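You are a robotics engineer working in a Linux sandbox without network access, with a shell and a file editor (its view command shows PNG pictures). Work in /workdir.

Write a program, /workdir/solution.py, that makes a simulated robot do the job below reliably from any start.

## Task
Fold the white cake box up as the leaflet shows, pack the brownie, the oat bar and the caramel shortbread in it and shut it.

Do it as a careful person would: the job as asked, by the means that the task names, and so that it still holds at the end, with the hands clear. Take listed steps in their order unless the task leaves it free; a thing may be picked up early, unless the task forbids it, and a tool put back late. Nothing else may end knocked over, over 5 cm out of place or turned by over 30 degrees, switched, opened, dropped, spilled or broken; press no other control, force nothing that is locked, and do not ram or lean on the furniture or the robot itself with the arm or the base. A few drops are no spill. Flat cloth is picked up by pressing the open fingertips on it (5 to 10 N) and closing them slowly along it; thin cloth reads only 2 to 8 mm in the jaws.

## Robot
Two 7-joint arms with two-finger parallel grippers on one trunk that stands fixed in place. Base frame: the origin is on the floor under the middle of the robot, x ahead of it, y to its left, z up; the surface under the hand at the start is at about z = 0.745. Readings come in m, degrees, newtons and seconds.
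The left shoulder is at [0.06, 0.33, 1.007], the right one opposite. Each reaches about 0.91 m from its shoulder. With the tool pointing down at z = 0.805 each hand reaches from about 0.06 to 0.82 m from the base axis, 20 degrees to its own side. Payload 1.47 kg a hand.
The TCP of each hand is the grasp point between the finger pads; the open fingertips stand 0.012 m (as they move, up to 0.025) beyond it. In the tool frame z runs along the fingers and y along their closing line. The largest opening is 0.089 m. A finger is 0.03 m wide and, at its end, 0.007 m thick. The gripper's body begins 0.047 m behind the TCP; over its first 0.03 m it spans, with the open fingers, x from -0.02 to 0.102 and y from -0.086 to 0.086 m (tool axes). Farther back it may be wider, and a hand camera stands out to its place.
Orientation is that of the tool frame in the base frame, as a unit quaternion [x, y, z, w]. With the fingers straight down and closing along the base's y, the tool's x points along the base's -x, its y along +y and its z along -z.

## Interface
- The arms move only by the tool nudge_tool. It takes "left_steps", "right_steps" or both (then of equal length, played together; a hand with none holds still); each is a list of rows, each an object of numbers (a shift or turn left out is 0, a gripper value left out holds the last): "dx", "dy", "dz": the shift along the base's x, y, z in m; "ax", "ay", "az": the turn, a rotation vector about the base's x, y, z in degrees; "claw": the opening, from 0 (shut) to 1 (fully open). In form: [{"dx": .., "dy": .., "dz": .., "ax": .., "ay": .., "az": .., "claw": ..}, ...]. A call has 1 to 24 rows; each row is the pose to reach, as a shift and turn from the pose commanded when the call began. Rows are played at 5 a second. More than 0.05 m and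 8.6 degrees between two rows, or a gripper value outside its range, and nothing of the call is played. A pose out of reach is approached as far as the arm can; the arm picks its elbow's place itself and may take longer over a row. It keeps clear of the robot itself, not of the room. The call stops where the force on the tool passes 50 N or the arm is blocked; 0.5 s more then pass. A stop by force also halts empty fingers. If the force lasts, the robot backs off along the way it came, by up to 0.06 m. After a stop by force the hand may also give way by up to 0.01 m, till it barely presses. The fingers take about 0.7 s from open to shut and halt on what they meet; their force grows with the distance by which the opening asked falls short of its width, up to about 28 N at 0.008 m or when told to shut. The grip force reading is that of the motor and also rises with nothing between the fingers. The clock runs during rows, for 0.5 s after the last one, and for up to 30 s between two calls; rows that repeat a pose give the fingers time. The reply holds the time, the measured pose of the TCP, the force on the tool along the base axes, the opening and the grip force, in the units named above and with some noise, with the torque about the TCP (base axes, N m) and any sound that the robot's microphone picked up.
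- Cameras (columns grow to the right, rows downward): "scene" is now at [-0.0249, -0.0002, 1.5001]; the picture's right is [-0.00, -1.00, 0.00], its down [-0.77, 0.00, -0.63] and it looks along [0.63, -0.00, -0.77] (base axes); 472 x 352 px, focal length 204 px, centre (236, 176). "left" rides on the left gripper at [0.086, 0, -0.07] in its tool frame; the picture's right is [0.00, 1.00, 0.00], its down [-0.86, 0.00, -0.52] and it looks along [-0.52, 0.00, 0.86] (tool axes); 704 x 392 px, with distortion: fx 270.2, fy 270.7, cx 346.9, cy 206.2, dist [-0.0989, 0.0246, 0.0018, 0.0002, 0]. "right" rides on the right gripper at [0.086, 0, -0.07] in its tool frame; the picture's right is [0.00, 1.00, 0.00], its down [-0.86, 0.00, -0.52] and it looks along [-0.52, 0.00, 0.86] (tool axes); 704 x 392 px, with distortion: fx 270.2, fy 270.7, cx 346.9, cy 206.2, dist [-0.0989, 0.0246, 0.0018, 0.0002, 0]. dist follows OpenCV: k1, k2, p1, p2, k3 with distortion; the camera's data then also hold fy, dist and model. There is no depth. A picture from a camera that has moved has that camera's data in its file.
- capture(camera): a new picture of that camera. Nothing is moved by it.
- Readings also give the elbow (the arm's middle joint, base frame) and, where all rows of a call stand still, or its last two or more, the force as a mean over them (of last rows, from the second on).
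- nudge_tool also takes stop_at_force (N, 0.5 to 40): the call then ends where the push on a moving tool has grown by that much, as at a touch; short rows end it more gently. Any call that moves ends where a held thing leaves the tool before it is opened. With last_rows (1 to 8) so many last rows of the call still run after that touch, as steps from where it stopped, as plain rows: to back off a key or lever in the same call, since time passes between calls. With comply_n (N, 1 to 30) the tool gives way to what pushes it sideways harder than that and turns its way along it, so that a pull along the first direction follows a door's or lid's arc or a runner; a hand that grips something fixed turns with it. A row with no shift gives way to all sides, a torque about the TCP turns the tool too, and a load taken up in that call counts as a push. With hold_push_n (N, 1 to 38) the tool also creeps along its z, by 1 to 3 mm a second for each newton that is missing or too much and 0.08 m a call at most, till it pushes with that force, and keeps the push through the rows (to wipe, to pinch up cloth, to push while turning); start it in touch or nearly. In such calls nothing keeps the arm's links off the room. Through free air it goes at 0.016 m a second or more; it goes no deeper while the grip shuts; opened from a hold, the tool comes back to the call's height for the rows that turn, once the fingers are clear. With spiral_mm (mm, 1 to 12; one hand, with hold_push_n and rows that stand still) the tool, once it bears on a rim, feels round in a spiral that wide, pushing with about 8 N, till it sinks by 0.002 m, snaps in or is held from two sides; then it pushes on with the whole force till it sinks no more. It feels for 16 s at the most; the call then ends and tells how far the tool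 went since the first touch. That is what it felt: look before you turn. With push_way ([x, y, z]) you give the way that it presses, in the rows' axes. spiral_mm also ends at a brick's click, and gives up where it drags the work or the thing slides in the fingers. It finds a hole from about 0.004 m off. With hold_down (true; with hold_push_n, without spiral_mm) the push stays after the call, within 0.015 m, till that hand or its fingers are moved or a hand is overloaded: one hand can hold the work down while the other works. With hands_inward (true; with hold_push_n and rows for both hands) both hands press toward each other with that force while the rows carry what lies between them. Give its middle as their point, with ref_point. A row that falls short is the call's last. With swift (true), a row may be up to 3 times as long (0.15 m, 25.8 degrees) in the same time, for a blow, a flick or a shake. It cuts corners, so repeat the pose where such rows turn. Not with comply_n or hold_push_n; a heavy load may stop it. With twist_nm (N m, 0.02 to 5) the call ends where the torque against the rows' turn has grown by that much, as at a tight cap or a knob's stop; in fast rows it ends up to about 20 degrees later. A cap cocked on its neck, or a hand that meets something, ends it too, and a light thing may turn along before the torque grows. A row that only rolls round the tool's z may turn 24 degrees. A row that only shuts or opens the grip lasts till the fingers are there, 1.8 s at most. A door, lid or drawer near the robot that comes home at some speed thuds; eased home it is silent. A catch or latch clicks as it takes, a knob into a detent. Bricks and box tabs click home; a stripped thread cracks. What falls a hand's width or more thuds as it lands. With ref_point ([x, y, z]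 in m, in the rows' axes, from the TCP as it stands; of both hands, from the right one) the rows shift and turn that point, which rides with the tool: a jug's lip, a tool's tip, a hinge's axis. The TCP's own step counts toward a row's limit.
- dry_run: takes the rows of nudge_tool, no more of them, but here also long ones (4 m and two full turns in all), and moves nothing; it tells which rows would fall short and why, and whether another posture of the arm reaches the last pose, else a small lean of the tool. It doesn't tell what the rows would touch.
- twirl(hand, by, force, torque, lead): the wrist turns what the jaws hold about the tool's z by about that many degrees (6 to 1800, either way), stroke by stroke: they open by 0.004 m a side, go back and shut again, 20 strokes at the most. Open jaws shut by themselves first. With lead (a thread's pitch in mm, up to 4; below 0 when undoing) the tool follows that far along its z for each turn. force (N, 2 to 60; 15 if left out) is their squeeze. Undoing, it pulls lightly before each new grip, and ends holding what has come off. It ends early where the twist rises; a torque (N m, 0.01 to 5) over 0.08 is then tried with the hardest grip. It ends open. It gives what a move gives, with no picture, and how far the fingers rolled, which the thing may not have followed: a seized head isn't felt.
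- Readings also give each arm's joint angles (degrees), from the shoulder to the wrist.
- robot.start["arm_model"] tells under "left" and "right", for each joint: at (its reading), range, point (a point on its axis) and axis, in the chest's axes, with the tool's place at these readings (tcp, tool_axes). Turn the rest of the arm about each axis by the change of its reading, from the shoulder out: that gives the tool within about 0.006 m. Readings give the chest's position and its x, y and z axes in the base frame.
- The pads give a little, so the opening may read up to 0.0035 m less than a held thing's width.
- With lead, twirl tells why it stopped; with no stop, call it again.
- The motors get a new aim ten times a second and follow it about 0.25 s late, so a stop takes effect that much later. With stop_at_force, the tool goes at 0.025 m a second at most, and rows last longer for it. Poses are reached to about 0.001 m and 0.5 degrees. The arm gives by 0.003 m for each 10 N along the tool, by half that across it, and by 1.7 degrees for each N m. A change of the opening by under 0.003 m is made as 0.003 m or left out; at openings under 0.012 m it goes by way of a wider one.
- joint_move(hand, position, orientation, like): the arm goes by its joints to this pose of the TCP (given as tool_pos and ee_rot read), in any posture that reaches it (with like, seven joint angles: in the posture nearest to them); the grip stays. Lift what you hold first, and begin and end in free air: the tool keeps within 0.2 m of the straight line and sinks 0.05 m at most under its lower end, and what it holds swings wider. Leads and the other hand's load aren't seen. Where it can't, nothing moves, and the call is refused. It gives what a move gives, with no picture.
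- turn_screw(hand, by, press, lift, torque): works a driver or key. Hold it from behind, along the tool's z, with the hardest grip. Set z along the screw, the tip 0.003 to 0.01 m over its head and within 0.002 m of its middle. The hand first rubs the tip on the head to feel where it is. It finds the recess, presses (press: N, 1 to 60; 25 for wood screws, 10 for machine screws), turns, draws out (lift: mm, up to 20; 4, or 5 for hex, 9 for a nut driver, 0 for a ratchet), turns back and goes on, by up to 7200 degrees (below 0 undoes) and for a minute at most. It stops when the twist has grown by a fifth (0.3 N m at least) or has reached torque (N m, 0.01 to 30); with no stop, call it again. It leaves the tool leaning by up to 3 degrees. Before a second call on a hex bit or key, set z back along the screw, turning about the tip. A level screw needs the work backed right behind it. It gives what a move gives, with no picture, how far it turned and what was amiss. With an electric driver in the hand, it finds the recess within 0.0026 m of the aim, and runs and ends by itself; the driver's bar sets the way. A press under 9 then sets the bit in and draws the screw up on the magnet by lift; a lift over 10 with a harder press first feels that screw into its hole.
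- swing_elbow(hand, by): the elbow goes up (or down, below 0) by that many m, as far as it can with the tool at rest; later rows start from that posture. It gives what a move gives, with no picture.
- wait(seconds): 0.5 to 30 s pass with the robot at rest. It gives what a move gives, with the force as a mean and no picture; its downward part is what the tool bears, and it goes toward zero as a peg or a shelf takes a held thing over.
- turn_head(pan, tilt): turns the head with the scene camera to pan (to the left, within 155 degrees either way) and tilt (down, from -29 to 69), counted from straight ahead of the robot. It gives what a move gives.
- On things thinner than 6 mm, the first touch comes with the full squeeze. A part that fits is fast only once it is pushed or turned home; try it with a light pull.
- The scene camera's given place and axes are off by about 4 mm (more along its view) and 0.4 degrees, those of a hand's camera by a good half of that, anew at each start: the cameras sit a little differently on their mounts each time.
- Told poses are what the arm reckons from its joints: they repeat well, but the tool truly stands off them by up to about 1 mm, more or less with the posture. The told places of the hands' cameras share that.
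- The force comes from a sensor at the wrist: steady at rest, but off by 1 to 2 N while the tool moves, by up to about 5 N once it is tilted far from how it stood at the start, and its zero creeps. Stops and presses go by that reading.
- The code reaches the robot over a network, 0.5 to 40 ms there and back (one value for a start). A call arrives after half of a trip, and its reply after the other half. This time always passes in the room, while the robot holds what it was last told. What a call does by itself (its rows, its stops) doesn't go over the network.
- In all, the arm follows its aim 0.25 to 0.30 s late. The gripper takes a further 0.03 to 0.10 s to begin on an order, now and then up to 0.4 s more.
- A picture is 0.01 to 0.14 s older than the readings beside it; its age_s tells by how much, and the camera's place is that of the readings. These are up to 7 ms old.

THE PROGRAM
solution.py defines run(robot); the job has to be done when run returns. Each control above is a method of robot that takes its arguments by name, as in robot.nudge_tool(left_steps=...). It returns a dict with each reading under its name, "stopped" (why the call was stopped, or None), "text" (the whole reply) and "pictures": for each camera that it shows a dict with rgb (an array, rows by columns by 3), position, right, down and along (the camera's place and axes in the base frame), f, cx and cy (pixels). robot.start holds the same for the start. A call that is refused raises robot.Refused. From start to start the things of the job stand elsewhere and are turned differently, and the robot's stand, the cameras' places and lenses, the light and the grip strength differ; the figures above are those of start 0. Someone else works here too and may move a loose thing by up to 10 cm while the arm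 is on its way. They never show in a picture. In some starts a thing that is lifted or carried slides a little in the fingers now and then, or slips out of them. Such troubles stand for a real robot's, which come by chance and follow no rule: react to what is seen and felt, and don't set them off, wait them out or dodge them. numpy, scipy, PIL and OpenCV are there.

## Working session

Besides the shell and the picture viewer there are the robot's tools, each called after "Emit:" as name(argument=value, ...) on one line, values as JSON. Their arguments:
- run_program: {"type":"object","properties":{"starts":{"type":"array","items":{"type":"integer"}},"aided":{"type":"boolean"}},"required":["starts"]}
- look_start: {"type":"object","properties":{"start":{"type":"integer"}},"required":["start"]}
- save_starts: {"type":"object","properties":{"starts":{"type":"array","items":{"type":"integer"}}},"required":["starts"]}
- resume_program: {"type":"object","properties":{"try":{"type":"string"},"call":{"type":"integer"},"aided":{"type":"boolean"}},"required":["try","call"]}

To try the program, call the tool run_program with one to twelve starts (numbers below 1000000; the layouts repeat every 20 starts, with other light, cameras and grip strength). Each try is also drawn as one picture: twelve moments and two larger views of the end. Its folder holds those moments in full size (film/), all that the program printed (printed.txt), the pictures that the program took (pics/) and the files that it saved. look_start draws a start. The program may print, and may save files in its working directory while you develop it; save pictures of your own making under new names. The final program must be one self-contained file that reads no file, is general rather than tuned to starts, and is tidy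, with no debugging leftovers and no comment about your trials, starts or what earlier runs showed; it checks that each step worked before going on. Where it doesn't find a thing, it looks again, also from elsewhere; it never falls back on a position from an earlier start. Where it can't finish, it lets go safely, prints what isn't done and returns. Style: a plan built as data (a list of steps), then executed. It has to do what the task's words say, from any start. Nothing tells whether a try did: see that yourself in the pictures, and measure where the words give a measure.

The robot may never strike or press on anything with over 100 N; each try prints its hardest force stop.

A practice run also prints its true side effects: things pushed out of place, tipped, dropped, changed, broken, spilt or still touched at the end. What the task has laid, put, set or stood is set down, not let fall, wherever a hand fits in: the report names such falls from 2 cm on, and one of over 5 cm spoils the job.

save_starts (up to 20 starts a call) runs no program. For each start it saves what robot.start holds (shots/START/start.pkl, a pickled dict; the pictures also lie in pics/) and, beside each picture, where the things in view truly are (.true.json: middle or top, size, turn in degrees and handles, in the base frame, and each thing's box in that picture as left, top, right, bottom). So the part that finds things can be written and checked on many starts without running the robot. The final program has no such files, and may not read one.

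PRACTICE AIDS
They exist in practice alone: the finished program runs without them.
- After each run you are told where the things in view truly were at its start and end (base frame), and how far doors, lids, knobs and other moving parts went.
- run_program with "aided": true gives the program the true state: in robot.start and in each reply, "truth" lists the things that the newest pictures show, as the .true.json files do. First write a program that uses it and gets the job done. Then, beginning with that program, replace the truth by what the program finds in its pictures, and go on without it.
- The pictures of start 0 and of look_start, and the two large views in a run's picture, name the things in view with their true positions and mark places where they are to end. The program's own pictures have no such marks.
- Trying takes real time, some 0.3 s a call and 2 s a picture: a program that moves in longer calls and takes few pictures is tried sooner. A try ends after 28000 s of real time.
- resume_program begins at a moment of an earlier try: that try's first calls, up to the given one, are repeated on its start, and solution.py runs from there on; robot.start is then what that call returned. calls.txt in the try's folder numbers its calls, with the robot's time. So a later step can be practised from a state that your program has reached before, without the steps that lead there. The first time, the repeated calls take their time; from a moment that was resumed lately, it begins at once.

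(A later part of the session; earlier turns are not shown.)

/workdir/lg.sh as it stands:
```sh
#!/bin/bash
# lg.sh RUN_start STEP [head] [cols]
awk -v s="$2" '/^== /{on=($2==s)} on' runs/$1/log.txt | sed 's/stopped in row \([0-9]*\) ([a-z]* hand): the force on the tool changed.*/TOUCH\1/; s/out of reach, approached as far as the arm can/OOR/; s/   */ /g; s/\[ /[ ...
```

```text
truly, parts that move: white cake box front wall turns from 90 (shut) to 0 (open) degrees: -0 at the start, -0.1 to 90.6 on the way, 89.5 at the end; white cake box wall top turns from 90 (shut) to 0 (open) degrees: -0 at the start, -0 to 81.4 on the way, 79.4 at the end; white cake box left front ear turns from 90 (shut) to 0 (open) degrees: -0 at the start, -78.6 to 156 on the way, 89.6 at the end; white cake box inner wall turns from 90 (shut) to 0 (open) degrees: 0 at the start, 0 to 115.7 on the way, 99.7 at the end; white cake box left side turns from 90 (shut) to 0 (open) degrees: 0 at the start, 0 to 161.3 on the way, 89.2 at the end; white cake box right front ear turns from 90 (shut) to 0 (open) degrees: -0 at the start, -76 to 93.5 on the way, 89.6 at the end; white cake box right side turns from 90 (shut) to 0 (open) degrees: 0 at the start, 0 to 160.5 on the way, 89.2 at the end; white cake box back wall turns from 90 (shut) to 0 (open) degrees: -0 at the start, -0.5 to 90.5 on the way, 90 at the end
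END None

start 73: the program ran to its end; ended at 342 s after 215 calls; force stops 0; side effects: none; picture: runs/066_start73/film.png
truly, at the start (base frame, m): white cake box middle [0.467, 0.101, 0.746], turned 11.0 degrees; brownie middle [0.746, -0.17, 0.765], turned 98.0 degrees; white cake box inside top [0.466, 0.103, 0.748], turned 11.0 degrees; oat bar middle [0.657, -0.177, 0.764], turned 91.0 degrees; caramel shortbread middle [0.567, -0.183, 0.764], turned 96.0 degrees; white cake box back wall middle [0.445, 0.216, 0.746], turned to -0.0 degrees (shut 90.0, open 0.0); white cake box left side middle [0.356, 0.08, 0.746], turned to 0.0 degrees (shut 90.0, open 0.0); white cake box left back ear middle [0.335, 0.195, 0.746], turned to 0.0 degrees (shut 90.0, open 0.0); white cake box right side middle [0.577, 0.122, 0.746], turned to 0.0 degrees (shut 90.0, open 0.0); white cake box right back ear middle [0.555, 0.237, 0.746], turned to 0.0 degrees (shut 90.0, open 0.0); white cake box front wall middle [0.488, -0.014, 0.746], turned to -0.0 degrees (shut 90.0, open 0.0); white cake box left front ear middle [0.378, -0.035, 0.746], turned to -0.0 degrees (shut 90.0, open 0.0); white cake box wall top middle [0.494, -0.042, 0.746], turned to -0.0 degrees (shut 90.0, open 0.0); white cake box lid middle [0.424, 0.326, 0.746], turned to 0.0 degrees (shut 90.0, open 0.0); white cake box right front ear middle [0.598, 0.007, 0.746], turned to -0.0 degrees (shut 90.0, open 0.0); white cake box left lid wing middle [0.323, 0.311, 0.746], turned to 0.0 degrees (shut 90.0, open 0.0)
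truly, at the end (base frame, m): white cake box middle [0.484, 0.149, 0.746], turned 1.0 degrees; brownie middle [0.746, -0.17, 0.765], turned 98.0 degrees; white cake box inside top [0.484, 0.151, 0.748], turned 1.0 degrees; oat bar middle [0.657, -0.177, 0.764], turned 91.0 degrees; caramel shortbread middle [0.567, -0.183, 0.764], turned 96.0 degrees; white cake box back wall middle [0.483, 0.266, 0.746], turned to 0.0 degrees (shut 90.0, open 0.0); white cake box left back ear middle [0.377, 0.258, 0.771], turned to -39.4 degrees (shut 90.0, open 0.0); white cake box right back ear middle [0.589, 0.261, 0.771], turned to -37.4 degrees (shut 90.0, open 0.0); white cake box left side middle [0.397, 0.148, 0.772], turned to 87.5 degrees (shut 90.0, open 0.0); white cake box right side middle [0.573, 0.15, 0.772], turned to 85.4 degrees (shut 90.0, open 0.0); white cake box lid middle [0.481, 0.378, 0.746], turned to -0.0 degrees (shut 90.0, open 0.0); white cake box left lid wing middle [0.379, 0.381, 0.747], turned to 0.0 degrees (shut 90.0, open 0.0); white cake box right lid wing middle [0.583, 0.383, 0.747], turned to 0.2 degrees (shut 90.0, open 0.0); white cake box left front ear middle [0.427, 0.057, 0.773], turned to 84.2 degrees (shut 90.0, open 0.0); white cake box right front ear middle [0.545, 0.059, 0.774], turned to 84.2 degrees (shut 90.0, open 0.0); white cake box front wall middle [0.486, 0.032, 0.747], turned to 1.9 degrees (shut 90.0, open 0.0)
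truly, parts that move: white cake box back wall turns from 90 (shut) to 0 (open) degrees: -0 at the start, -0 to 0.4 on the way, 0 at the end; white cake box left side turns from 90 (shut) to 0 (open) degrees: 0 at the start, 0 to 161.1 on the way, 87.5 at the end; white cake box left back ear turns from 90 (shut) to 0 (open) degrees: 0 at the start, -78.2 to 0.2 on the way, -39.4 at the end; white cake box right side turns from 90 (shut) to 0 (open) degrees: 0 at the start, 0 to 160.7 on the way, 85.4 at the end; white cake box right back ear turns from 90 (shut) to 0 (open) degrees: 0 at the start, -76.6 to 0.2 on the way, -37.4 at the end; white cake box front wall turns from 90 (shut) to 0 (open) degrees: -0 at the start, -0.1 to 1.9 on the way, 1.9 at the end; white cake box left front ear turns from 90 (shut) to 0 (open) degrees: -0 at the start, -78.2 to 156.8 on the way, 84.2 at the end; white cake box wall top turns from 90 (shut) to 0 (open) degrees: -0 at the start, -0 to 13.7 on the way, 1.1 at the end
raise the front wall: the front wall stands at 1 degrees
raise the front wall: the front wall stands at 1 degrees
raise the front wall: the front wall stands at 2 degrees
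FAILED 6 raise the front wall

start 75: the program ran to its end; ended at 762 s after 441 calls; force stops 0; side effects: none; picture: runs/066_start75/film.png
truly, at the start (base frame, m): white cake box middle [0.495, 0.09, 0.746], turned -15.0 degrees; brownie middle [0.773, -0.32, 0.765], turned 43.0 degrees; white cake box inside top [0.496, 0.092, 0.748], turned -15.0 degrees; oat bar middle [0.716, -0.251, 0.764], turned 36.0 degrees; caramel shortbread middle [0.659, -0.181, 0.764], turned 41.0 degrees; white cake box left side middle [0.387, 0.12, 0.746], turned to 0.0 degrees (shut 90.0, open 0.0); white cake box left front ear middle [0.356, 0.006, 0.746], turned to -0.0 degrees (shut 90.0, open 0.0); white cake box front wall middle [0.464, -0.023, 0.746], turned to -0.0 degrees (shut 90.0, open 0.0); white cake box wall top middle [0.456, -0.051, 0.746], turned to -0.0 degrees (shut 90.0, open 0.0); white cake box inner wall middle [0.449, -0.078, 0.746], turned to 0.0 degrees (shut 90.0, open 0.0); white cake box left back ear middle [0.418, 0.232, 0.746], turned to 0.0 degrees (shut 90.0, open 0.0); white cake box back wall middle [0.526, 0.203, 0.746], turned to -0.0 degrees (shut 90.0, open 0.0); white cake box right side middle [0.603, 0.06, 0.746], turned to 0.0 degrees (shut 90.0, open 0.0); white cake box right front ear middle [0.572, -0.053, 0.746], turned to -0.0 degrees (shut 90.0, open 0.0); white cake box right back ear middle [0.634, 0.173, 0.746], turned to 0.0 degrees (shut 90.0, open 0.0); white cake box left lid wing middle [0.459, 0.341, 0.746], turned to 0.0 degrees (shut 90.0, open 0.0)
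truly, at the end (base frame, m): white cake box middle [0.495, 0.161, 0.746], turned 2.0 degrees; white cake box wall top middle [0.498, 0.073, 0.798], turned to 78.5 degrees (shut 90.0, open 0.0); white cake box front wall middle [0.498, 0.069, 0.772], turned to 89.6 degrees (shut 90.0, open 0.0); white cake box inner wall middle [0.498, 0.076, 0.774], turned to 100.5 degrees (shut 90.0, open 0.0); white cake box lid flap middle [0.498, 0.081, 0.773], turned to 86.9 degrees (shut 90.0, open 0.0); white cake box back wall middle [0.491, 0.253, 0.772], turned to 88.1 degrees (shut 90.0, open 0.0); white cake box right front ear middle [0.556, 0.075, 0.772], turned to 89.6 degrees (shut 90.0, open 0.0); white cake box right back ear middle [0.549, 0.252, 0.772], turned to 89.5 degrees (shut 90.0, open 0.0); white cake box lid middle [0.494, 0.168, 0.796], turned to 93.0 degrees (shut 90.0, open 0.0); white cake box right lid wing middle [0.576, 0.168, 0.776], turned to 90.1 degrees (shut 90.0, open 0.0); white cake box left lid wing middle [0.413, 0.161, 0.776], turned to 90.6 degrees (shut 90.0, open 0.0); white cake box right side middle [0.581, 0.165, 0.772], turned to 89.4 degrees (shut 90.0, open 0.0); white cake box left side middle [0.408, 0.157, 0.772], turned to 89.4 degrees (shut 90.0, open 0.0); cake box leaflet middle [0.831, 0.207, 0.878], turned -88.0 degrees; serving slate middle [0.716, -0.251, 0.749], turned 39.0 degrees
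truly, parts that move: white cake box left side turns from 90 (shut) to 0 (open) degrees: 0 at the start, 0 to 161.3 on the way, 89.4 at the end; white cake box left front ear turns from 90 (shut) to 0 (open) degrees: -0 at the start, -78.7 to 157.2 on the way, 89.6 at the end; white cake box front wall turns from 90 (shut) to 0 (open) degrees: -0 at the start, -0 to 90.6 on the way, 89.6 at the end; white cake box wall top turns from 90 (shut) to 0 (open) degrees: -0 at the start, -0 to 80.6 on the way, 78.5 at the end; white cake box inner wall turns from 90 (shut) to 0 (open) degrees: 0 at the start, 0 to 126.8 on the way, 100.5 at the end; white cake box left back ear turns from 90 (shut) to 0 (open) degrees: 0 at the start, -78.6 to 155.5 on the way, 90 at the end; white cake box back wall turns from 90 (shut) to 0 (open) degrees: -0 at the start, -0.4 to 90.5 on the way, 88.1 at the end; white cake box right side turns from 90 (shut) to 0 (open) degrees: 0 at the start, 0 to 160.8 on the way, 89.4 at the end
END None

start 76: the program ran to its end; ended at 739 s after 454 calls; force stops 0; side effects: none; picture: runs/066_start76/film.png
truly, at the start (base frame, m): white cake box middle [0.509, 0.02, 0.746], turned 9.0 degrees; brownie middle [0.789, -0.193, 0.765], turned 158.0 degrees; white cake box inside top [0.509, 0.022, 0.748], turned 9.0 degrees; oat bar middle [0.749, -0.273, 0.764], turned 151.0 degrees; caramel shortbread middle [0.709, -0.354, 0.764], turned 156.0 degrees; white cake box back wall middle [0.49, 0.136, 0.746], turned to -0.0 degrees (shut 90.0, open 0.0); white cake box left side middle [0.398, 0.002, 0.746], turned to -0.0 degrees (shut 90.0, open 0.0); white cake box left back ear middle [0.379, 0.117, 0.746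], turned to 0.0 degrees (shut 90.0, open 0.0); white cake box right side middle [0.62, 0.039, 0.746], turned to 0.0 degrees (shut 90.0, open 0.0); white cake box right back ear middle [0.6, 0.154, 0.746], turned to 0.0 degrees (shut 90.0, open 0.0); white cake box lid middle [0.471, 0.247, 0.746], turned to 0.0 degrees (shut 90.0, open 0.0); white cake box front wall middle [0.528, -0.095, 0.746], turned to -0.0 degrees (shut 90.0, open 0.0); white cake box left lid wing middle [0.37, 0.233, 0.746], turned to 0.0 degrees (shut 90.0, open 0.0); white cake box left front ear middle [0.418, -0.114, 0.746], turned to -0.0 degrees (shut 90.0, open 0.0); white cake box wall top middle [0.533, -0.124, 0.746], turned to -0.0 degrees (shut 90.0, open 0.0); white cake box right lid wing middle [0.571, 0.267, 0.746], turned to 0.0 degrees (shut 90.0, open 0.0)
truly, at the end (base frame, m): white cake box middle [0.489, 0.143, 0.746], turned -2.0 degrees; white cake box wall top middle [0.486, 0.054, 0.798], turned to 79.6 degrees (shut 90.0, open 0.0); white cake box front wall middle [0.486, 0.051, 0.772], turned to 89.5 degrees (shut 90.0, open 0.0); white cake box lid flap middle [0.487, 0.062, 0.775], turned to 86.9 degrees (shut 90.0, open 0.0); white cake box inner wall middle [0.487, 0.058, 0.774], turned to 99.5 degrees (shut 90.0, open 0.0); white cake box back wall middle [0.491, 0.235, 0.772], turned to 87.6 degrees (shut 90.0, open 0.0); white cake box right front ear middle [0.544, 0.053, 0.772], turned to 89.6 degrees (shut 90.0, open 0.0); white cake box right back ear middle [0.549, 0.229, 0.772], turned to 89.7 degrees (shut 90.0, open 0.0); white cake box lid middle [0.489, 0.15, 0.797], turned to 92.8 degrees (shut 90.0, open 0.0); white cake box right lid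 wing middle [0.571, 0.144, 0.777], turned to 90.7 degrees (shut 90.0, open 0.0); white cake box left lid wing middle [0.407, 0.149, 0.777], turned to 90.4 degrees (shut 90.0, open 0.0); white cake box right side middle [0.576, 0.14, 0.772], turned to 89.3 degrees (shut 90.0, open 0.0); white cake box left side middle [0.402, 0.145, 0.772], turned to 89.3 degrees (shut 90.0, open 0.0); cake box leaflet middle [0.866, 0.181, 0.878], turned -98.0 degrees; serving slate middle [0.749, -0.273, 0.749], turned 154.0 degrees
truly, parts that move: white cake box back wall turns from 90 (shut) to 0 (open) degrees: -0 at the start, -0.4 to 90.5 on the way, 87.6 at the end; white cake box left side turns from 90 (shut) to 0 (open) degrees: -0 at the start, -0.3 to 161.3 on the way, 89.3 at the end; white cake box left back ear turns from 90 (shut) to 0 (open) degrees: 0 at the start, -78.6 to 156.3 on the way, 90 at the end; white cake box right side turns from 90 (shut) to 0 (open) degrees: 0 at the start, 0 to 160.7 on the way, 89.3 at the end; white cake box right back ear turns from 90 (shut) to 0 (open) degrees: 0 at the start, -76.6 to 90 on the way, 89.7 at the end; white cake box lid turns from 90 (shut) to 0 (open) degrees: 0 at the start, -0.3 to 92.8 on the way, 92.8 at the end; white cake box front wall turns from 90 (shut) to 0 (open) degrees: -0 at the start, -0.1 to 90.6 on the way, 89.5 at the end; white cake box left lid wing turns from 90 (shut) to 0 (open) degrees: 0 at the start, -0.3 to 172 on the way, 90.4 at the end
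pack the oat bar: the oat bar has slipped out of the fingers
END None

start 78: the program ran to its end; ended at 728 s after 459 calls; force stops 0; side effects: none; picture: runs/066_start78/film.png
truly, at the start (base frame, m): white cake box middle [0.53, 0.135, 0.746], turned 11.0 degrees; brownie middle [0.585, -0.178, 0.765], turned -158.0 degrees; white cake box inside top [0.529, 0.137, 0.748], turned 11.0 degrees; oat bar middle [0.613, -0.264, 0.764], turned -165.0 degrees; caramel shortbread middle [0.641, -0.349, 0.764], turned -160.0 degrees; white cake box left side middle [0.419, 0.114, 0.746], turned to 0.0 degrees (shut 90.0, open 0.0); white cake box left front ear middle [0.441, -0.001, 0.746], turned to -0.0 degrees (shut 90.0, open 0.0); white cake box left back ear middle [0.398, 0.229, 0.746], turned to 0.0 degrees (shut 90.0, open 0.0); white cake box front wall middle [0.551, 0.02, 0.746], turned to -0.0 degrees (shut 90.0, open 0.0); white cake box wall top middle [0.557, -0.008, 0.746], turned to -0.0 degrees (shut 90.0, open 0.0); white cake box back wall middle [0.508, 0.25, 0.746], turned to -0.0 degrees (shut 90.0, open 0.0); white cake box inner wall middle [0.562, -0.036, 0.746], turned to 0.0 degrees (shut 90.0, open 0.0); serving slate middle [0.613, -0.264, 0.749], turned -162.0 degrees; white cake box left lid wing middle [0.386, 0.345, 0.746], turned to 0.0 degrees (shut 90.0, open 0.0); white cake box right side middle [0.64, 0.156, 0.746], turned to 0.0 degrees (shut 90.0, open 0.0); white cake box right front ear middle [0.661, 0.04, 0.746], turned to -0.0 degrees (shut 90.0, open 0.0)
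truly, at the end (base frame, m): white cake box middle [0.484, 0.155, 0.746], turned 2.0 degrees; white cake box wall top middle [0.487, 0.067, 0.798], turned to 77.9 degrees (shut 90.0, open 0.0); white cake box lid flap middle [0.486, 0.074, 0.776], turned to 90.0 degrees (shut 90.0, open 0.0); white cake box front wall middle [0.487, 0.064, 0.772], turned to 89.6 degrees (shut 90.0, open 0.0); white cake box inner wall middle [0.486, 0.071, 0.774], turned to 101.1 degrees (shut 90.0, open 0.0); white cake box back wall middle [0.482, 0.247, 0.772], turned to 90.0 degrees (shut 90.0, open 0.0); white cake box right front ear middle [0.544, 0.069, 0.772], turned to 89.6 degrees (shut 90.0, open 0.0); white cake box right back ear middle [0.54, 0.245, 0.772], turned to 89.6 degrees (shut 90.0, open 0.0); white cake box lid middle [0.484, 0.16, 0.797], turned to 90.2 degrees (shut 90.0, open 0.0); white cake box left lid wing middle [0.403, 0.155, 0.777], turned to 91.9 degrees (shut 90.0, open 0.0); white cake box right lid wing middle [0.566, 0.159, 0.777], turned to 90.0 degrees (shut 90.0, open 0.0); white cake box right side middle [0.571, 0.158, 0.772], turned to 89.2 degrees (shut 90.0, open 0.0); white cake box left side middle [0.397, 0.153, 0.772], turned to 89.2 degrees (shut 90.0, open 0.0); serving slate middle [0.613, -0.264, 0.749], turned -162.0 degrees; cake box leaflet middle [0.833, 0.1, 0.878], turned -91.0 degrees
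truly, parts that move: white cake box left side turns from 90 (shut) to 0 (open) degrees: 0 at the start, 0 to 161.2 on the way, 89.2 at the end; white cake box left front ear turns from 90 (shut) to 0 (open) degrees: -0 at the start, -78.5 to 156.9 on the way, 89.6 at the end; white cake box left back ear turns from 90 (shut) to 0 (open) degrees: 0 at the start, -78.4 to 156.9 on the way, 90 at the end; white cake box front wall turns from 90 (shut) to 0 (open) degrees: -0 at the start, -0.1 to 90.6 on the way, 89.6 at the end; white cake box wall top turns from 90 (shut) to 0 (open) degrees: -0 at the start, -0 to 80.1 on the way, 77.9 at the end; white cake box back wall turns from 90 (shut) to 0 (open) degrees: -0 at the start, -0.8 to 90.5 on the way, 90 at the end; white cake box inner wall turns from 90 (shut) to 0 (open) degrees: 0 at the start, 0 to 127.1 on the way, 101.1 at the end; white cake box left lid wing turns from 90 (shut) to 0 (open) degrees: 0 at the start, 0 to 172 on the way, 91.9 at the end
pack the caramel shortbread: the fingers meet something beside the caramel shortbread
END None

start 79: the program ran to its end; ended at 717 s after 458 calls; force stops 0; side effects: none; picture: runs/066_start79/film.png
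truly, at the start (base frame, m): white cake box middle [0.459, 0.223, 0.746], turned 4.0 degrees; brownie middle [0.45, -0.25, 0.765], turned 9.0 degrees; white cake box inside top [0.458, 0.225, 0.748], turned 4.0 degrees; oat bar middle [0.442, -0.16, 0.764], turned 2.0 degrees; caramel shortbread middle [0.435, -0.07, 0.764], turned 7.0 degrees; serving slate middle [0.442, -0.16, 0.749], turned 5.0 degrees; white cake box left side middle [0.347, 0.215, 0.746], turned to 0.0 degrees (shut 90.0, open 0.0); white cake box back wall middle [0.45, 0.34, 0.746], turned to -0.0 degrees (shut 90.0, open 0.0); white cake box front wall middle [0.467, 0.106, 0.746], turned to -0.0 degrees (shut 90.0, open 0.0); white cake box right side middle [0.57, 0.232, 0.746], turned to 0.0 degrees (shut 90.0, open 0.0); white cake box left back ear middle [0.338, 0.331, 0.746], turned to 0.0 degrees (shut 90.0, open 0.0); white cake box left front ear middle [0.356, 0.098, 0.746], turned to -0.0 degrees (shut 90.0, open 0.0); white cake box wall top middle [0.47, 0.078, 0.746], turned to -0.0 degrees (shut 90.0, open 0.0); white cake box right back ear middle [0.561, 0.348, 0.746], turned to 0.0 degrees (shut 90.0, open 0.0); white cake box inner wall middle [0.472, 0.049, 0.746], turned to 0.0 degrees (shut 90.0, open 0.0); white cake box right front ear middle [0.579, 0.115, 0.746], turned to -0.0 degrees (shut 90.0, open 0.0)
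truly, at the end (base frame, m): white cake box middle [0.448, 0.175, 0.746], turned 1.0 degrees; white cake box wall top middle [0.45, 0.087, 0.798], turned to 78.0 degrees (shut 90.0, open 0.0); white cake box lid flap middle [0.45, 0.094, 0.776], turned to 90.0 degrees (shut 90.0, open 0.0); white cake box front wall middle [0.45, 0.084, 0.772], turned to 89.6 degrees (shut 90.0, open 0.0); white cake box inner wall middle [0.45, 0.091, 0.774], turned to 101.1 degrees (shut 90.0, open 0.0); white cake box back wall middle [0.445, 0.267, 0.772], turned to 90.0 degrees (shut 90.0, open 0.0); white cake box right front ear middle [0.507, 0.088, 0.772], turned to 89.6 degrees (shut 90.0, open 0.0); white cake box right back ear middle [0.504, 0.265, 0.772], turned to 89.6 degrees (shut 90.0, open 0.0); white cake box lid middle [0.448, 0.18, 0.797], turned to 90.2 degrees (shut 90.0, open 0.0); white cake box right lid wing middle [0.529, 0.179, 0.777], turned to 92.3 degrees (shut 90.0, open 0.0); white cake box right side middle [0.534, 0.178, 0.772], turned to 89.2 degrees (shut 90.0, open 0.0); white cake box left side middle [0.361, 0.173, 0.772], turned to 89.2 degrees (shut 90.0, open 0.0); serving slate middle [0.442, -0.16, 0.749], turned 5.0 degrees; cake box leaflet middle [0.758, 0.328, 0.878], turned -81.0 degrees
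truly, parts that move: white cake box left side turns from 90 (shut) to 0 (open) degrees: 0 at the start, 0 to 161.2 on the way, 89.2 at the end; white cake box back wall turns from 90 (shut) to 0 (open) degrees: -0 at the start, -0.8 to 90.5 on the way, 90 at the end; white cake box front wall turns from 90 (shut) to 0 (open) degrees: -0 at the start, -0.1 to 90.6 on the way, 89.6 at the end; white cake box right side turns from 90 (shut) to 0 (open) degrees: 0 at the start, 0 to 160.4 on the way, 89.2 at the end; white cake box left back ear turns from 90 (shut) to 0 (open) degrees: 0 at the start, -78.2 to 156.2 on the way, 90 at the end; white cake box left front ear turns from 90 (shut) to 0 (open) degrees: -0 at the start, -78.2 to 156.2 on the way, 89.6 at the end; white cake box wall top turns from 90 (shut) to 0 (open) degrees: -0 at the start, -0.8 to 80 on the way, 78 at the end; white cake box right back ear turns from 90 (shut) to 0 (open) degrees: 0 at the start, -75.6 to 90 on the way, 89.6 at the end
END None

start 64: the program ran to its end; ended at 817 s after 474 calls; force stops 0; side effects: cake box lid is still touched; picture: runs/066_start64/film.png
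truly, at the start (base frame, m): white cake box middle [0.561, 0.169, 0.746], turned 14.0 degrees; brownie middle [0.553, -0.327, 0.765], turned -3.0 degrees; white cake box inside top [0.56, 0.171, 0.748], turned 14.0 degrees; oat bar middle [0.565, -0.238, 0.764], turned -10.0 degrees; caramel shortbread middle [0.577, -0.149, 0.764], turned -5.0 degrees; white cake box left side middle [0.452, 0.142, 0.746], turned to 0.0 degrees (shut 90.0, open 0.0); white cake box left back ear middle [0.424, 0.256, 0.746], turned to 0.0 degrees (shut 90.0, open 0.0); white cake box left front ear middle [0.481, 0.028, 0.746], turned to -0.0 degrees (shut 90.0, open 0.0); white cake box back wall middle [0.532, 0.283, 0.746], turned to -0.0 degrees (shut 90.0, open 0.0); serving slate middle [0.565, -0.238, 0.749], turned -7.0 degrees; white cake box front wall middle [0.589, 0.056, 0.746], turned to -0.0 degrees (shut 90.0, open 0.0); white cake box left lid wing middle [0.406, 0.37, 0.746], turned to 0.0 degrees (shut 90.0, open 0.0); white cake box wall top middle [0.596, 0.028, 0.746], turned to -0.0 degrees (shut 90.0, open 0.0); white cake box lid middle [0.505, 0.392, 0.746], turned to 0.0 degrees (shut 90.0, open 0.0); white cake box inner wall middle [0.603, 0.0, 0.746], turned to 0.0 degrees (shut 90.0, open 0.0); white cake box right side middle [0.67, 0.197, 0.746], turned to 0.0 degrees (shut 90.0, open 0.0)
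truly, at the end (base frame, m): white cake box middle [0.487, 0.134, 0.746], turned 3.0 degrees; brownie middle [0.446, 0.157, 0.76], turned 3.0 degrees; white cake box inside top [0.487, 0.136, 0.748], turned 3.0 degrees; oat bar middle [0.507, 0.104, 0.759], turned 3.0 degrees; caramel shortbread middle [0.515, 0.175, 0.759], turned 92.0 degrees; white cake box lid flap middle [0.483, 0.231, 0.98], turned to 49.3 degrees (shut 90.0, open 0.0); white cake box lid middle [0.482, 0.247, 0.88], turned to 24.4 degrees (shut 90.0, open 0.0); white cake box left lid wing middle [0.401, 0.223, 0.883], turned to 90.7 degrees (shut 90.0, open 0.0); white cake box right lid wing middle [0.575, 0.234, 0.883], turned to 58.5 degrees (shut 90.0, open 0.0); white cake box wall top middle [0.491, 0.046, 0.798], turned to 77.7 degrees (shut 90.0, open 0.0); white cake box front wall middle [0.491, 0.042, 0.772], turned to 89.6 degrees (shut 90.0, open 0.0); white cake box inner wall middle [0.491, 0.049, 0.774], turned to 101.3 degrees (shut 90.0, open 0.0); white cake box right front ear middle [0.549, 0.048, 0.773], turned to 89.9 degrees (shut 90.0, open 0.0); white cake box back wall middle [0.483, 0.236, 0.77], turned to 65.5 degrees (shut 90.0, open 0.0); white cake box left back ear middle [0.425, 0.221, 0.773], turned to 87.6 degrees (shut 90.0, open 0.0); white cake box right back ear middle [0.542, 0.226, 0.773], turned to 87.5 degrees (shut 90.0, open 0.0)
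truly, parts that move: white cake box left side turns from 90 (shut) to 0 (open) degrees: 0 at the start, -0.9 to 161.2 on the way, 88.6 at the end; white cake box left back ear turns from 90 (shut) to 0 (open) degrees: 0 at the start, -78.3 to 156.8 on the way, 87.6 at the end; white cake box left front ear turns from 90 (shut) to 0 (open) degrees: -0 at the start, -78.3 to 158.4 on the way, 89.6 at the end; white cake box back wall turns from 90 (shut) to 0 (open) degrees: -0 at the start, -0.2 to 90.5 on the way, 65.5 at the end; white cake box front wall turns from 90 (shut) to 0 (open) degrees: -0 at the start, -0.1 to 90.5 on the way, 89.6 at the end; white cake box left lid wing turns from 90 (shut) to 0 (open) degrees: 0 at the start, -0.4 to 172 on the way, 90.7 at the end; white cake box wall top turns from 90 (shut) to 0 (open) degrees: -0 at the start, -0 to 80.6 on the way, 77.7 at the end; white cake box lid turns from 90 (shut) to 0 (open) degrees: 0 at the start, -0.3 to 41.1 on the way, 24.4 at the end
shut the lid: the lid's wings jam
shut the lid: the lid's wings jam
shut the lid: the lid's wings jam
FAILED 19 shut the lid

start 67: the program ran to its end; ended at 750 s after 466 calls; force stops 0; side effects: none; picture: runs/066_start67/film.png
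truly, at the start (base frame, m): white cake box middle [0.448, 0.197, 0.746], turned -15.0 degrees; brownie middle [0.566, -0.061, 0.765], turned -164.0 degrees; white cake box inside top [0.448, 0.198, 0.748], turned -15.0 degrees; oat bar middle [0.585, -0.149, 0.764], turned -171.0 degrees; caramel shortbread middle [0.604, -0.237, 0.764], turned -166.0 degrees; serving slate middle [0.585, -0.149, 0.749], turned -168.0 degrees; white cake box front wall middle [0.417, 0.084, 0.746], turned to -0.0 degrees (shut 90.0, open 0.0); white cake box wall top middle [0.409, 0.056, 0.746], turned to -0.0 degrees (shut 90.0, open 0.0); white cake box right side middle [0.556, 0.167, 0.746], turned to 0.0 degrees (shut 90.0, open 0.0); white cake box inner wall middle [0.402, 0.028, 0.746], turned to 0.0 degrees (shut 90.0, open 0.0); white cake box right front ear middle [0.525, 0.054, 0.746], turned to -0.0 degrees (shut 90.0, open 0.0); white cake box left side middle [0.34, 0.226, 0.746], turned to 0.0 degrees (shut 90.0, open 0.0); white cake box left front ear middle [0.309, 0.113, 0.746], turned to -0.0 degrees (shut 90.0, open 0.0); white cake box back wall middle [0.479, 0.31, 0.746], turned to -0.0 degrees (shut 90.0, open 0.0); white cake box right back ear middle [0.587, 0.279, 0.746], turned to 0.0 degrees (shut 90.0, open 0.0); white cake box left back ear middle [0.371, 0.339, 0.746], turned to 0.0 degrees (shut 90.0, open 0.0)
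truly, at the end (base frame, m): white cake box middle [0.459, 0.158, 0.746], turned -1.0 degrees; white cake box wall top middle [0.458, 0.069, 0.798], turned to 77.9 degrees (shut 90.0, open 0.0); white cake box lid flap middle [0.458, 0.076, 0.776], turned to 90.0 degrees (shut 90.0, open 0.0); white cake box front wall middle [0.458, 0.066, 0.772], turned to 89.6 degrees (shut 90.0, open 0.0); white cake box inner wall middle [0.458, 0.073, 0.774], turned to 101.1 degrees (shut 90.0, open 0.0); white cake box back wall middle [0.46, 0.249, 0.772], turned to 90.0 degrees (shut 90.0, open 0.0); white cake box right front ear middle [0.516, 0.069, 0.772], turned to 89.6 degrees (shut 90.0, open 0.0); white cake box right back ear middle [0.518, 0.245, 0.772], turned to 89.6 degrees (shut 90.0, open 0.0); white cake box lid middle [0.459, 0.163, 0.797], turned to 90.2 degrees (shut 90.0, open 0.0); white cake box left lid wing middle [0.377, 0.16, 0.777], turned to 90.4 degrees (shut 90.0, open 0.0); white cake box right lid wing middle [0.541, 0.159, 0.777], turned to 91.2 degrees (shut 90.0, open 0.0); white cake box right side middle [0.546, 0.157, 0.772], turned to 89.2 degrees (shut 90.0, open 0.0); white cake box left side middle [0.372, 0.158, 0.772], turned to 89.2 degrees (shut 90.0, open 0.0); serving slate middle [0.585, -0.149, 0.749], turned -168.0 degrees; cake box leaflet middle [0.77, 0.255, 0.878], turned -100.0 degrees
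truly, parts that move: white cake box front wall turns from 90 (shut) to 0 (open) degrees: -0 at the start, -0.1 to 90.6 on the way, 89.6 at the end; white cake box wall top turns from 90 (shut) to 0 (open) degrees: -0 at the start, -0.6 to 80.1 on the way, 77.9 at the end; white cake box right side turns from 90 (shut) to 0 (open) degrees: 0 at the start, 0 to 160.9 on the way, 89.2 at the end; white cake box inner wall turns from 90 (shut) to 0 (open) degrees: 0 at the start, 0 to 127 on the way, 101.1 at the end; white cake box right front ear turns from 90 (shut) to 0 (open) degrees: -0 at the start, -77.4 to 90.1 on the way, 89.6 at the end; white cake box left side turns from 90 (shut) to 0 (open) degrees: 0 at the start, 0 to 161.3 on the way, 89.2 at the end; white cake box left front ear turns from 90 (shut) to 0 (open) degrees: -0 at the start, -78.8 to 156.7 on the way, 89.6 at the end; white cake box back wall turns from 90 (shut) to 0 (open) degrees: -0 at the start, -1 to 90.5 on the way, 90 at the end
END None

start 77: the program ran to its end; ended at 745 s after 476 calls; force stops 0; side effects: none; picture: runs/066_start77/film.png
truly, at the start (base frame, m): white cake box middle [0.475, 0.294, 0.746], turned -2.0 degrees; brownie middle [0.709, -0.081, 0.765], turned 134.0 degrees; white cake box inside top [0.475, 0.295, 0.748], turned -2.0 degrees; oat bar middle [0.64, -0.139, 0.764], turned 127.0 degrees; caramel shortbread middle [0.571, -0.196, 0.764], turned 132.0 degrees; serving slate middle [0.64, -0.139, 0.749], turned 130.0 degrees; white cake box front wall middle [0.471, 0.176, 0.746], turned to -0.0 degrees (shut 90.0, open 0.0); white cake box wall top middle [0.47, 0.148, 0.746], turned to -0.0 degrees (shut 90.0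, open 0.0); white cake box left front ear middle [0.359, 0.18, 0.746], turned to -0.0 degrees (shut 90.0, open 0.0); white cake box inner wall middle [0.469, 0.119, 0.746], turned to 0.0 degrees (shut 90.0, open 0.0); white cake box left side middle [0.362, 0.297, 0.746], turned to 0.0 degrees (shut 90.0, open 0.0); white cake box right front ear middle [0.583, 0.173, 0.746], turned to -0.0 degrees (shut 90.0, open 0.0); white cake box right side middle [0.587, 0.29, 0.746], turned to 0.0 degrees (shut 90.0, open 0.0); white cake box back wall middle [0.478, 0.411, 0.746], turned to -0.0 degrees (shut 90.0, open 0.0); white cake box left back ear middle [0.366, 0.414, 0.746], turned to 0.0 degrees (shut 90.0, open 0.0); white cake box right back ear middle [0.59, 0.407, 0.746], turned to 0.0 degrees (shut 90.0, open 0.0)
truly, at the end (base frame, m): white cake box middle [0.462, 0.163, 0.746], turned 2.0 degrees; white cake box wall top middle [0.464, 0.074, 0.798], turned to 79.5 degrees (shut 90.0, open 0.0); white cake box front wall middle [0.464, 0.071, 0.772], turned to 89.5 degrees (shut 90.0, open 0.0); white cake box lid flap middle [0.464, 0.082, 0.775], turned to 88.0 degrees (shut 90.0, open 0.0); white cake box inner wall middle [0.464, 0.078, 0.774], turned to 99.6 degrees (shut 90.0, open 0.0); white cake box back wall middle [0.459, 0.255, 0.772], turned to 88.4 degrees (shut 90.0, open 0.0); white cake box right front ear middle [0.522, 0.076, 0.772], turned to 89.6 degrees (shut 90.0, open 0.0); white cake box right back ear middle [0.518, 0.253, 0.772], turned to 89.5 degrees (shut 90.0, open 0.0); white cake box lid middle [0.462, 0.169, 0.797], turned to 92.0 degrees (shut 90.0, open 0.0); white cake box left lid wing middle [0.38, 0.164, 0.777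], turned to 90.8 degrees (shut 90.0, open 0.0); white cake box right lid wing middle [0.544, 0.168, 0.777], turned to 90.6 degrees (shut 90.0, open 0.0); white cake box right side middle [0.549, 0.165, 0.772], turned to 89.3 degrees (shut 90.0, open 0.0); white cake box left side middle [0.375, 0.16, 0.772], turned to 89.3 degrees (shut 90.0, open 0.0); serving slate middle [0.64, -0.139, 0.749], turned 130.0 degrees; cake box leaflet middle [0.778, 0.295, 0.878], turned -97.0 degrees
truly, parts that move: white cake box front wall turns from 90 (shut) to 0 (open) degrees: -0 at the start, -0.3 to 90.5 on the way, 89.5 at the end; white cake box wall top turns from 90 (shut) to 0 (open) degrees: -0 at the start, -0 to 81.7 on the way, 79.5 at the end; white cake box left front ear turns from 90 (shut) to 0 (open) degrees: -0 at the start, -78.9 to 157.5 on the way, 89.6 at the end; white cake box inner wall turns from 90 (shut) to 0 (open) degrees: 0 at the start, 0 to 125.6 on the way, 99.6 at the end; white cake box left side turns from 90 (shut) to 0 (open) degrees: 0 at the start, 0 to 161.4 on the way, 89.3 at the end; white cake box right front ear turns from 90 (shut) to 0 (open) degrees: -0 at the start, -77.4 to 90.4 on the way, 89.6 at the end; white cake box right side turns from 90 (shut) to 0 (open) degrees: 0 at the start, 0 to 160.9 on the way, 89.3 at the end; white cake box back wall turns from 90 (shut) to 0 (open) degrees: -0 at the start, -1 to 90.5 on the way, 88.4 at the end
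pack the caramel shortbread: the caramel shortbread has slipped out of the fingers
END None
```

```bash
cd /workdir; ./lg.sh 066_start73 6 24 150; ./lg.sh 066_start69 6 22 150
```

```text
== 6 raise the front wall (after call 147)
 look [489.6 147.1 0.7] err [1.4 -1.6 -0.1] 0.92 0.3s
 151 258s R [0.7 -220.1 109.3] F[-0.2 -0.1 -0.2] j7=119 fFE=84 |[-2 2 1] t0
 look [488.8 146.2 0.5] err [0.7 -2.5 -0.2] 0.92 0.3s
 155 260s R [1.1 -220.5 20. ] F[-0.2 0. 0. ] j7=120 |[-1 3 1] t0
 156 261s R [1. -220.8 4.7] F[0.1 -0. 0. ] j7=120 |[-1 3 1] t0
 157 264s R [2.5 -213.8 -0.1] F[-0.4 -2.9 5.3] j7=121 |[-1 3 1] t0
 158 265s L [1.2 60.8 7.6] F[0.4 7.1 23.2] j7=66 R [2.9 -211.7 -0.1] F[-1.9 -6.3 8.2] j7=122 |[-1 3 1] t0
 159 266s R [3. -211.7 -0.2] F[-0.8 -11.5 6.8] j7=122 |[-1 3 1] t0
 160 267s R [3. -211.7 -0.2] F[0.5 -11.8 3.5] j7=122 |[-1 3 1] t0
 161 268s R [3. -211.7 -0.2] F[0.5 -11.9 3.4] j7=122 |[-1 3 1] t0
 162 269s R [3. -211.6 -0.2] F[-0.9 -13.4 4.3] j7=122 |[-1 3 1] t0
 163 272s R [3. -177.7 48.3] F[0.3 -5. 5.7] j7=124 WT=14 IW=59 |[-1 3 1] t0
 164 274s L [1.2 60.9 7.6] F[-1.1 3. 25.8] j7=66 R [0.7 -219. 42.7] F[-0.1 0. 0. ] j7=119 WT=1 IW=27 |[-1 3 1] t0
 165 276s R [0.9 -220.3 4.3] F[0.2 -0. 0.3] j7=119 |[-1 3 1] t0
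 166 277s R [0.9 -210.6 4.2] F[0.1 -0.2 0.1] j7=120 |[-1 3 1] t0
 167 278s R [1.2 -207.4 4.3] F[0.1 -0.1 0. ] j7=121 |[-1 3 1] t0
 168 278s R [1.4 -205.9 4.4] F[-0.7 -2.9 0.8] j7=121 |[-1 3 1] t0
 169 279s R [1.5 -205.6 4.6] F[-0. -3.8 1.2] j7=121 |[-1 3 1] t0
 170 284s R [1.4 -96.4 91.2] F[-0.1 0. -0.2] j7=131 |[-1 3 1] t0
 171 286s R [0.9 -61.8 61.8] F[-0.1 -0.2 0.1] j7=135 |[-1 3 1] t0
 172 289s R [1. -161.2 129.9] F[-0. -0.2 -0.2] j7=125 |[-1 3 1] t0
 look [488.6 146. 0.5] err [0.4 -2.8 -0.1] 0.90 FW=0.2+1.2 WT=1.2+0.3 IW=26.7-3.0 3.9s
!!!! raise the front wall: the front wall stands at 1 degrees
== 6 raise the front wall (after call 146)
 147 244s L [1.2 61.1 7.9] F[-0.4 2.1 24. ] j7=66 fFE=84 |[-1 2 1] t0
 look [488.4 146. 0.3] err [1.9 -2.4 -0.2] 0.91 0.3s
 151 247s R [-0.5 -220.9 109.9] F[0.2 0.1 0.4] j7=119 |[-1 2 1] t0
 look [488. 146.6 0.1] err [1.5 -1.8 -0.3] 0.90 0.3s
 155 249s R [-0.3 -220.9 19.8] F[0.4 0.2 0.1] j7=119 |[-1 1 1] t0
 156 250s R [0. -221.5 5.4] F[0.1 0.1 0.2] j7=119 |[-1 1 1] t0
 157 252s R [1.3 -214.8 0.4] F[-0.3 -4.6 8.2] j7=120 |[-1 1 1] t0
 158 254s L [1.6 60.5 7.8] F[-0.5 8.2 22.7] j7=67 R [1.6 -212.3 0.5] F[-1.3 -6.7 9. ] j7=121 |[-1 1 1] t0
 159 255s R [1.6 -212.2 0.4] F[-0.3 -11.5 7.3] j7=121 |[-1 1 1] t0
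 160 256s R [1.6 -212.3 0.4] F[-0.2 -12.5 5.8] j7=121 |[-1 1 1] t0
 161 257s R [1.7 -212.2 0.4] F[0.5 -11.9 3.8] j7=121 |[-1 1 1] t0
 162 258s R [1.7 -212.2 0.4] F[0.7 -13. 2.6] j7=122 |[-1 1 1] t0
 163 261s R [1.5 -178.7 49.1] F[-0.4 -5. 5.7] j7=124 WT=15 IW=58 |[-1 1 1] t0
 164 263s L [1.6 60.5 7.9] F[-0.5 2.4 24.3] j7=66 R [-0.7 -219.9 43. ] F[0.1 -0. -0.2] j7=119 WT=2 IW=25 |[-1 1 1] t0
 165 265s R [-0.4 -220.2 3.8] F[-0. -0.1 0.2] j7=119 |[-1 1 1] t0
 166 266s R [-0.2 -211.9 3.4] F[0.2 -0. 0.1] j7=120 |[-1 1 1] t0
 167 266s R [-0. -208.8 3.9] F[0.2 -0.1 -0.1] j7=120 |[-1 1 1] t0
 168 267s R [0.4 -206.9 4.4] F[-0.4 -2.8 1.2] j7=120 |[-1 1 1] t0
 169 268s R [0.5 -206.7 4. ] F[0.1 -5. 2.1] j7=121 |[-1 1 1] t0
 170 272s R [-0.4 -97.1 90.7] F[-0. -0.1 0.1] j7=131 |[-1 1 1] t0
 171 274s R [0. -62.1 62.1] F[0. 0. 0.1] j7=134 |[-1 1 1] t0
```

```bash
cd /workdir; ./lg.sh 066_start64 13 20 150; ./lg.sh 066_start64 19 9 200;  ./lg.sh 066_start71 13 30 150;  ./lg.sh 066_start71 19 8 200; grep -h "look.*fWg=" runs/06[456]*/log.txt | sed 's/.*fWg=//; s/ .*//' | tr '\n' ' '; echo; grep -h "look.*nWg=" runs/06[456]*/log.txt | sed 's/.*nWg=//; s/ .*//' | tr '\n' ' '
```

```text
== 13 fold the far wing (after call 283)
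 284 494s R [-0.5 24.2 3.4] F[-2. 0.4 28. ] j7=34 |[0 1 1] t0
 look [485.3 147.7 0.2] err [-0.1 -1.6 -0.3] 0.90 0.3s
 288 496s L [60.6 328.4 193.3] F[-0.8 0.2 0.4] w60.0/0 j7=-43 |[0 1 1] t0
 289 497s L [120.8 328.8 192.4] F[-0.9 0.2 0.7] w60.0/0 j7=-37 |[0 1 1] t0
 290 501s L [118.3 238.3 112.5] F[-2.9 1.1 1.2] w2.9/25 j7=-34 |[0 1 1] t0
 291 506s L [79.3 214.3 138.9] F[0.1 1.9 1.6] w3.1/25 j7=-127 BW=26 lid=16 fWg=94 |[0 1 1] t0
 292 511s L [98.3 216.5 136.7] F[0.4 0.4 1.2] w2.9/25 j7=-93 fWg=63 |[0 1 1] t0
 293 515s L [132.3 272.1 142.4] F[-1.3 0.3 0.5] w44.4/0 j7=-36 lid=13 fWg=61 |[0 1 1] t0
 294 516s L [126.9 237.2 121. ] F[-1.7 0.9 0.2] w44.4/0 j7=-36 |[0 1 1] t0
 295 519s L [77.7 233.5 125.5] F[7.1 3.5 2. ] w44.9/27 j7=-35 BW=27 lid=12 fWg=100 |[-2 2 1] t0
 296 522s L [63.7 240.3 117.6] F[6.4 2.8 2.9] w44.4/26 j7=-37 BW=18 lid=20 fWg=103 |[-3 3 1] t0
 297 525s L [110.2 234.8 121.2] F[-1.1 0.3 0.9] w44.9/0 j7=-35 BW=24 lid=13 fWg=61 |[0 2 1] t0
 298 526s L [100.4 328.2 191.9] F[-1.4 0.7 0.5] w42.0/0 j7=-39 |[0 2 1] t0
 look [484.6 148.7 2.8] err [-0.8 -1.2 -0.4] 0.88 fWg=61.3+27.2 0.4s
== 19 shut the lid (after call 421)
 422 687s L [0.1 349.6 230.2] F[-1.1 0.6 0.6] j7=-23 |[0 -1 1] t0
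 423 691s R [-0.9 -129.8 100.5] F[0.3 0.3 0. ] j7=-30 |[0 -1 1] t0
 look [485.7 147.9 2.4] err [0.1 -2.3 0.1] 0.83 0.3s
 427 694s R [-0.4 -98.1 31.8] F[0.5 -0. 0.1] j7=-36 |[0 2 1] t0
 428 697s L [0.6 285.5 80.1] F[-1.3 0.6 0.4] j7=-33 |[0 2 1] t0
 429 704s L [0.2 128.8 99.7] F[-1.9 1.1 0.6] j7=-20 nBE=87 BW=63 lid=21 fBE=87 |[0 2 1] t0
 430 708s L [1.3 69. 76.8] F[-0.8 3.7 1.7] j7=-10 nBE=90 BW=90 lid=39 IW=101 fBE=90 |[0 -5 1] t0 TOUCH13
!!!! shut the lid: the lid's wings jam
== 13 fold the far wing (after call 327)
 328 550s R [-1.9 25.4 3.1] F[-2.9 -2. 30.1] j7=26 |[-3 0 1] t0
 329 551s R [-1.9 25.4 3.2] F[-2.1 0.4 27.9] j7=26 |[-3 0 1] t0
 look [474.3 174.3 2.7] err [3. 0.3 0.1] 0.89 0.3s
 333 552s L [60.7 321.2 201.2] F[0.7 0.7 0.2] w60.3/0 j7=-46 |[-3 0 1] t0
 334 554s L [120.5 321.6 201.7] F[0.4 -0.3 0.3] w60.3/0 j7=-40 |[-3 0 1] t0
 335 563s L [118.3 234.1 119.2] F[1.4 2.2 1.8] w3.2/8 j7=-37 |[-3 0 1] t0
 336 568s L [79.2 209. 145. ] F[0.3 -0.3 0.2] w4.3/9 j7=-128 BW=27 lid=16 fWg=89 |[-3 0 1] t0
 337 573s L [98.3 211.6 142.3] F[-0.1 1.1 1.5] w2.8/8 j7=-95 BW=29 lid=13 fWg=62 |[-3 0 1] t0
 338 577s L [131.5 266.8 150. ] F[0.5 -0. -0.6] w43.5/0 j7=-38 fWg=57 |[-3 0 1] t0
 339 578s L [127.3 232.1 128. ] F[0.4 -0.1 0. ] w43.5/0 j7=-38 |[-3 0 1] t0
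 340 581s L [74. 225.8 129.3] F[0.6 -0. -0.3] w28.8/0 j7=-37 BW=30 fWg=47 |[-3 0 1] t0
 341 583s L [61.4 233.6 121.2] F[3.3 0.3 0.2] w4.8/8 j7=-40 BW=34 lid=9 fWg=16 |[-3 0 1] t0
 342 586s L [110.4 230.5 127.8] F[0.2 0.1 0. ] w44.0/0 j7=-37 BW=30 lid=11 fWg=38 |[-3 0 1] t0
 343 589s L [100.7 321.1 201.3] F[0.2 0.1 0.1] w44.0/0 j7=-42 |[-3 0 1] t0
 look [472.1 174.4 2.8] err [0.8 0.5 -0. ] 0.90 fWg=37.9-1.9 1.8s
!!!! fold the far wing: the far wing stands at 36 degrees
 look [471.8 174.4 2.7] err [0.5 0.5 -0.1] 0.90 0.3s
 350 592s L [60.6 325.5 195.7] F[0.3 0.2 0.1] w59.6/0 j7=-47 |[-1 0 1] t0
 351 594s L [120.2 326.2 197.6] F[0.3 -0.1 0.3] w59.6/0 j7=-41 |[-1 0 1] t0
 352 604s L [111.8 222.2 132.3] F[1.7 2. 1.8] w3.2/7 j7=-70 BW=29 lid=12 fWg=36 |[-1 0 1] t0
 353 609s L [61.4 216.2 137.2] F[0.7 1.3 1.3] w4.3/8 j7=-168 BW=26 lid=16 fWg=121 |[-1 0 1] t0
 354 615s L [112.3 252.2 166.1] F[0.7 0.3 0.4] w34.4/0 j7=-78 BW=28 lid=13 fWg=61 |[-1 0 1] t0
 355 617s L [132.1 269.3 146. ] F[0.3 -0.3 0.5] w42.8/0 j7=-39 |[-1 0 1] t0
 356 618s L [127.6 234.1 124.4] F[0.3 0.3 0. ] w42.8/0 j7=-39 |[-1 0 1] t0
 357 620s L [78. 229.3 128.9] F[8.7 1.9 1.5] w39.6/24 j7=-39 lid=15 fWg=63 |[-3 1 1] t0
 358 623s L [64.8 236.7 120.4] F[7.9 1.4 2.8] w39.6/24 j7=-41 BW=16 lid=26 fWg=64 |[-4 2 1] t0
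 359 626s L [110.8 232. 124.1] F[0.5 0.1 0. ] w44.4/0 j7=-38 BW=27 lid=13 fWg=57 |[-3 2 1] t0
 360 627s L [100. 326. 196.7] F[0.3 0.6 0.1] w44.4/0 j7=-42 |[-3 2 1] t0
 look [470. 175.8 6.1] err [0.9 0.1 -0.3] 0.89 fWg=57.2+33.2 0.4s
== 19 shut the lid (after call 482)
 483 785s L [1.6 349.5 229.3] F[0.7 0. 0.7] j7=-23 |[-2 -2 1] t0
 484 789s R [-0.1 -130.2 99.2] F[-1.6 -0.8 -1.2] j7=-41 |[-2 -2 1] t0
 look [469.4 177.4 5.9] err [0.5 1.6 -0. ] 0.78 0.3s
 488 792s R [-0.1 -98. 31.2] F[-1.3 -1. -0.9] j7=-49 |[-1 -1 1] t0
 489 795s L [1.2 285.9 79.2] F[0.4 0.5 0.1] j7=-32 |[-1 -1 1] t0
 490 802s L [0.9 129.2 98.9] F[0.1 0.7 0.4] j7=-19 nBE=87 BW=61 fBE=87 lid=20 |[-1 -1 1] t0
 491 806s L [2.4 68.3 75.1] F[0.6 2.7 2.3] j7=-8 WT=78 IW=101 nBE=91 BW=90 fBE=91 lid=41 fWg=56 |[0 -5 1] t0 TOUCH13
91.2+0.9 90.7-2.6 91.6+1.0 91.5-3.2 89.7-2.9 90.7-1.6 90.9-0.4 90.6+0.7 90.1-1.9 90.1+1.1 61.3+27.2 91.3-2.0 25.2+0.4 90.6-0.4 37.9-1.9 57.2+33.2 90.2-1.5 90.3-1.9 91.1-0.1 90.7-1.3 90.1-3.6 92.4-1.1 
90.4+5.8 90.7+0.5 90.7+2.5 91.4+0.3 90.3+1.0 90.7+1.7 90.7+2.6 91.8-0.2 91.8+0.1 90.3+1.6 90.8+4.3 90.5+1.0 90.7+4.4 90.3+2.0 90.7+2.8 90.7+1.7 90.8+3.5 90.9+2.0 91.9+1.5 92.3+3.3 
```

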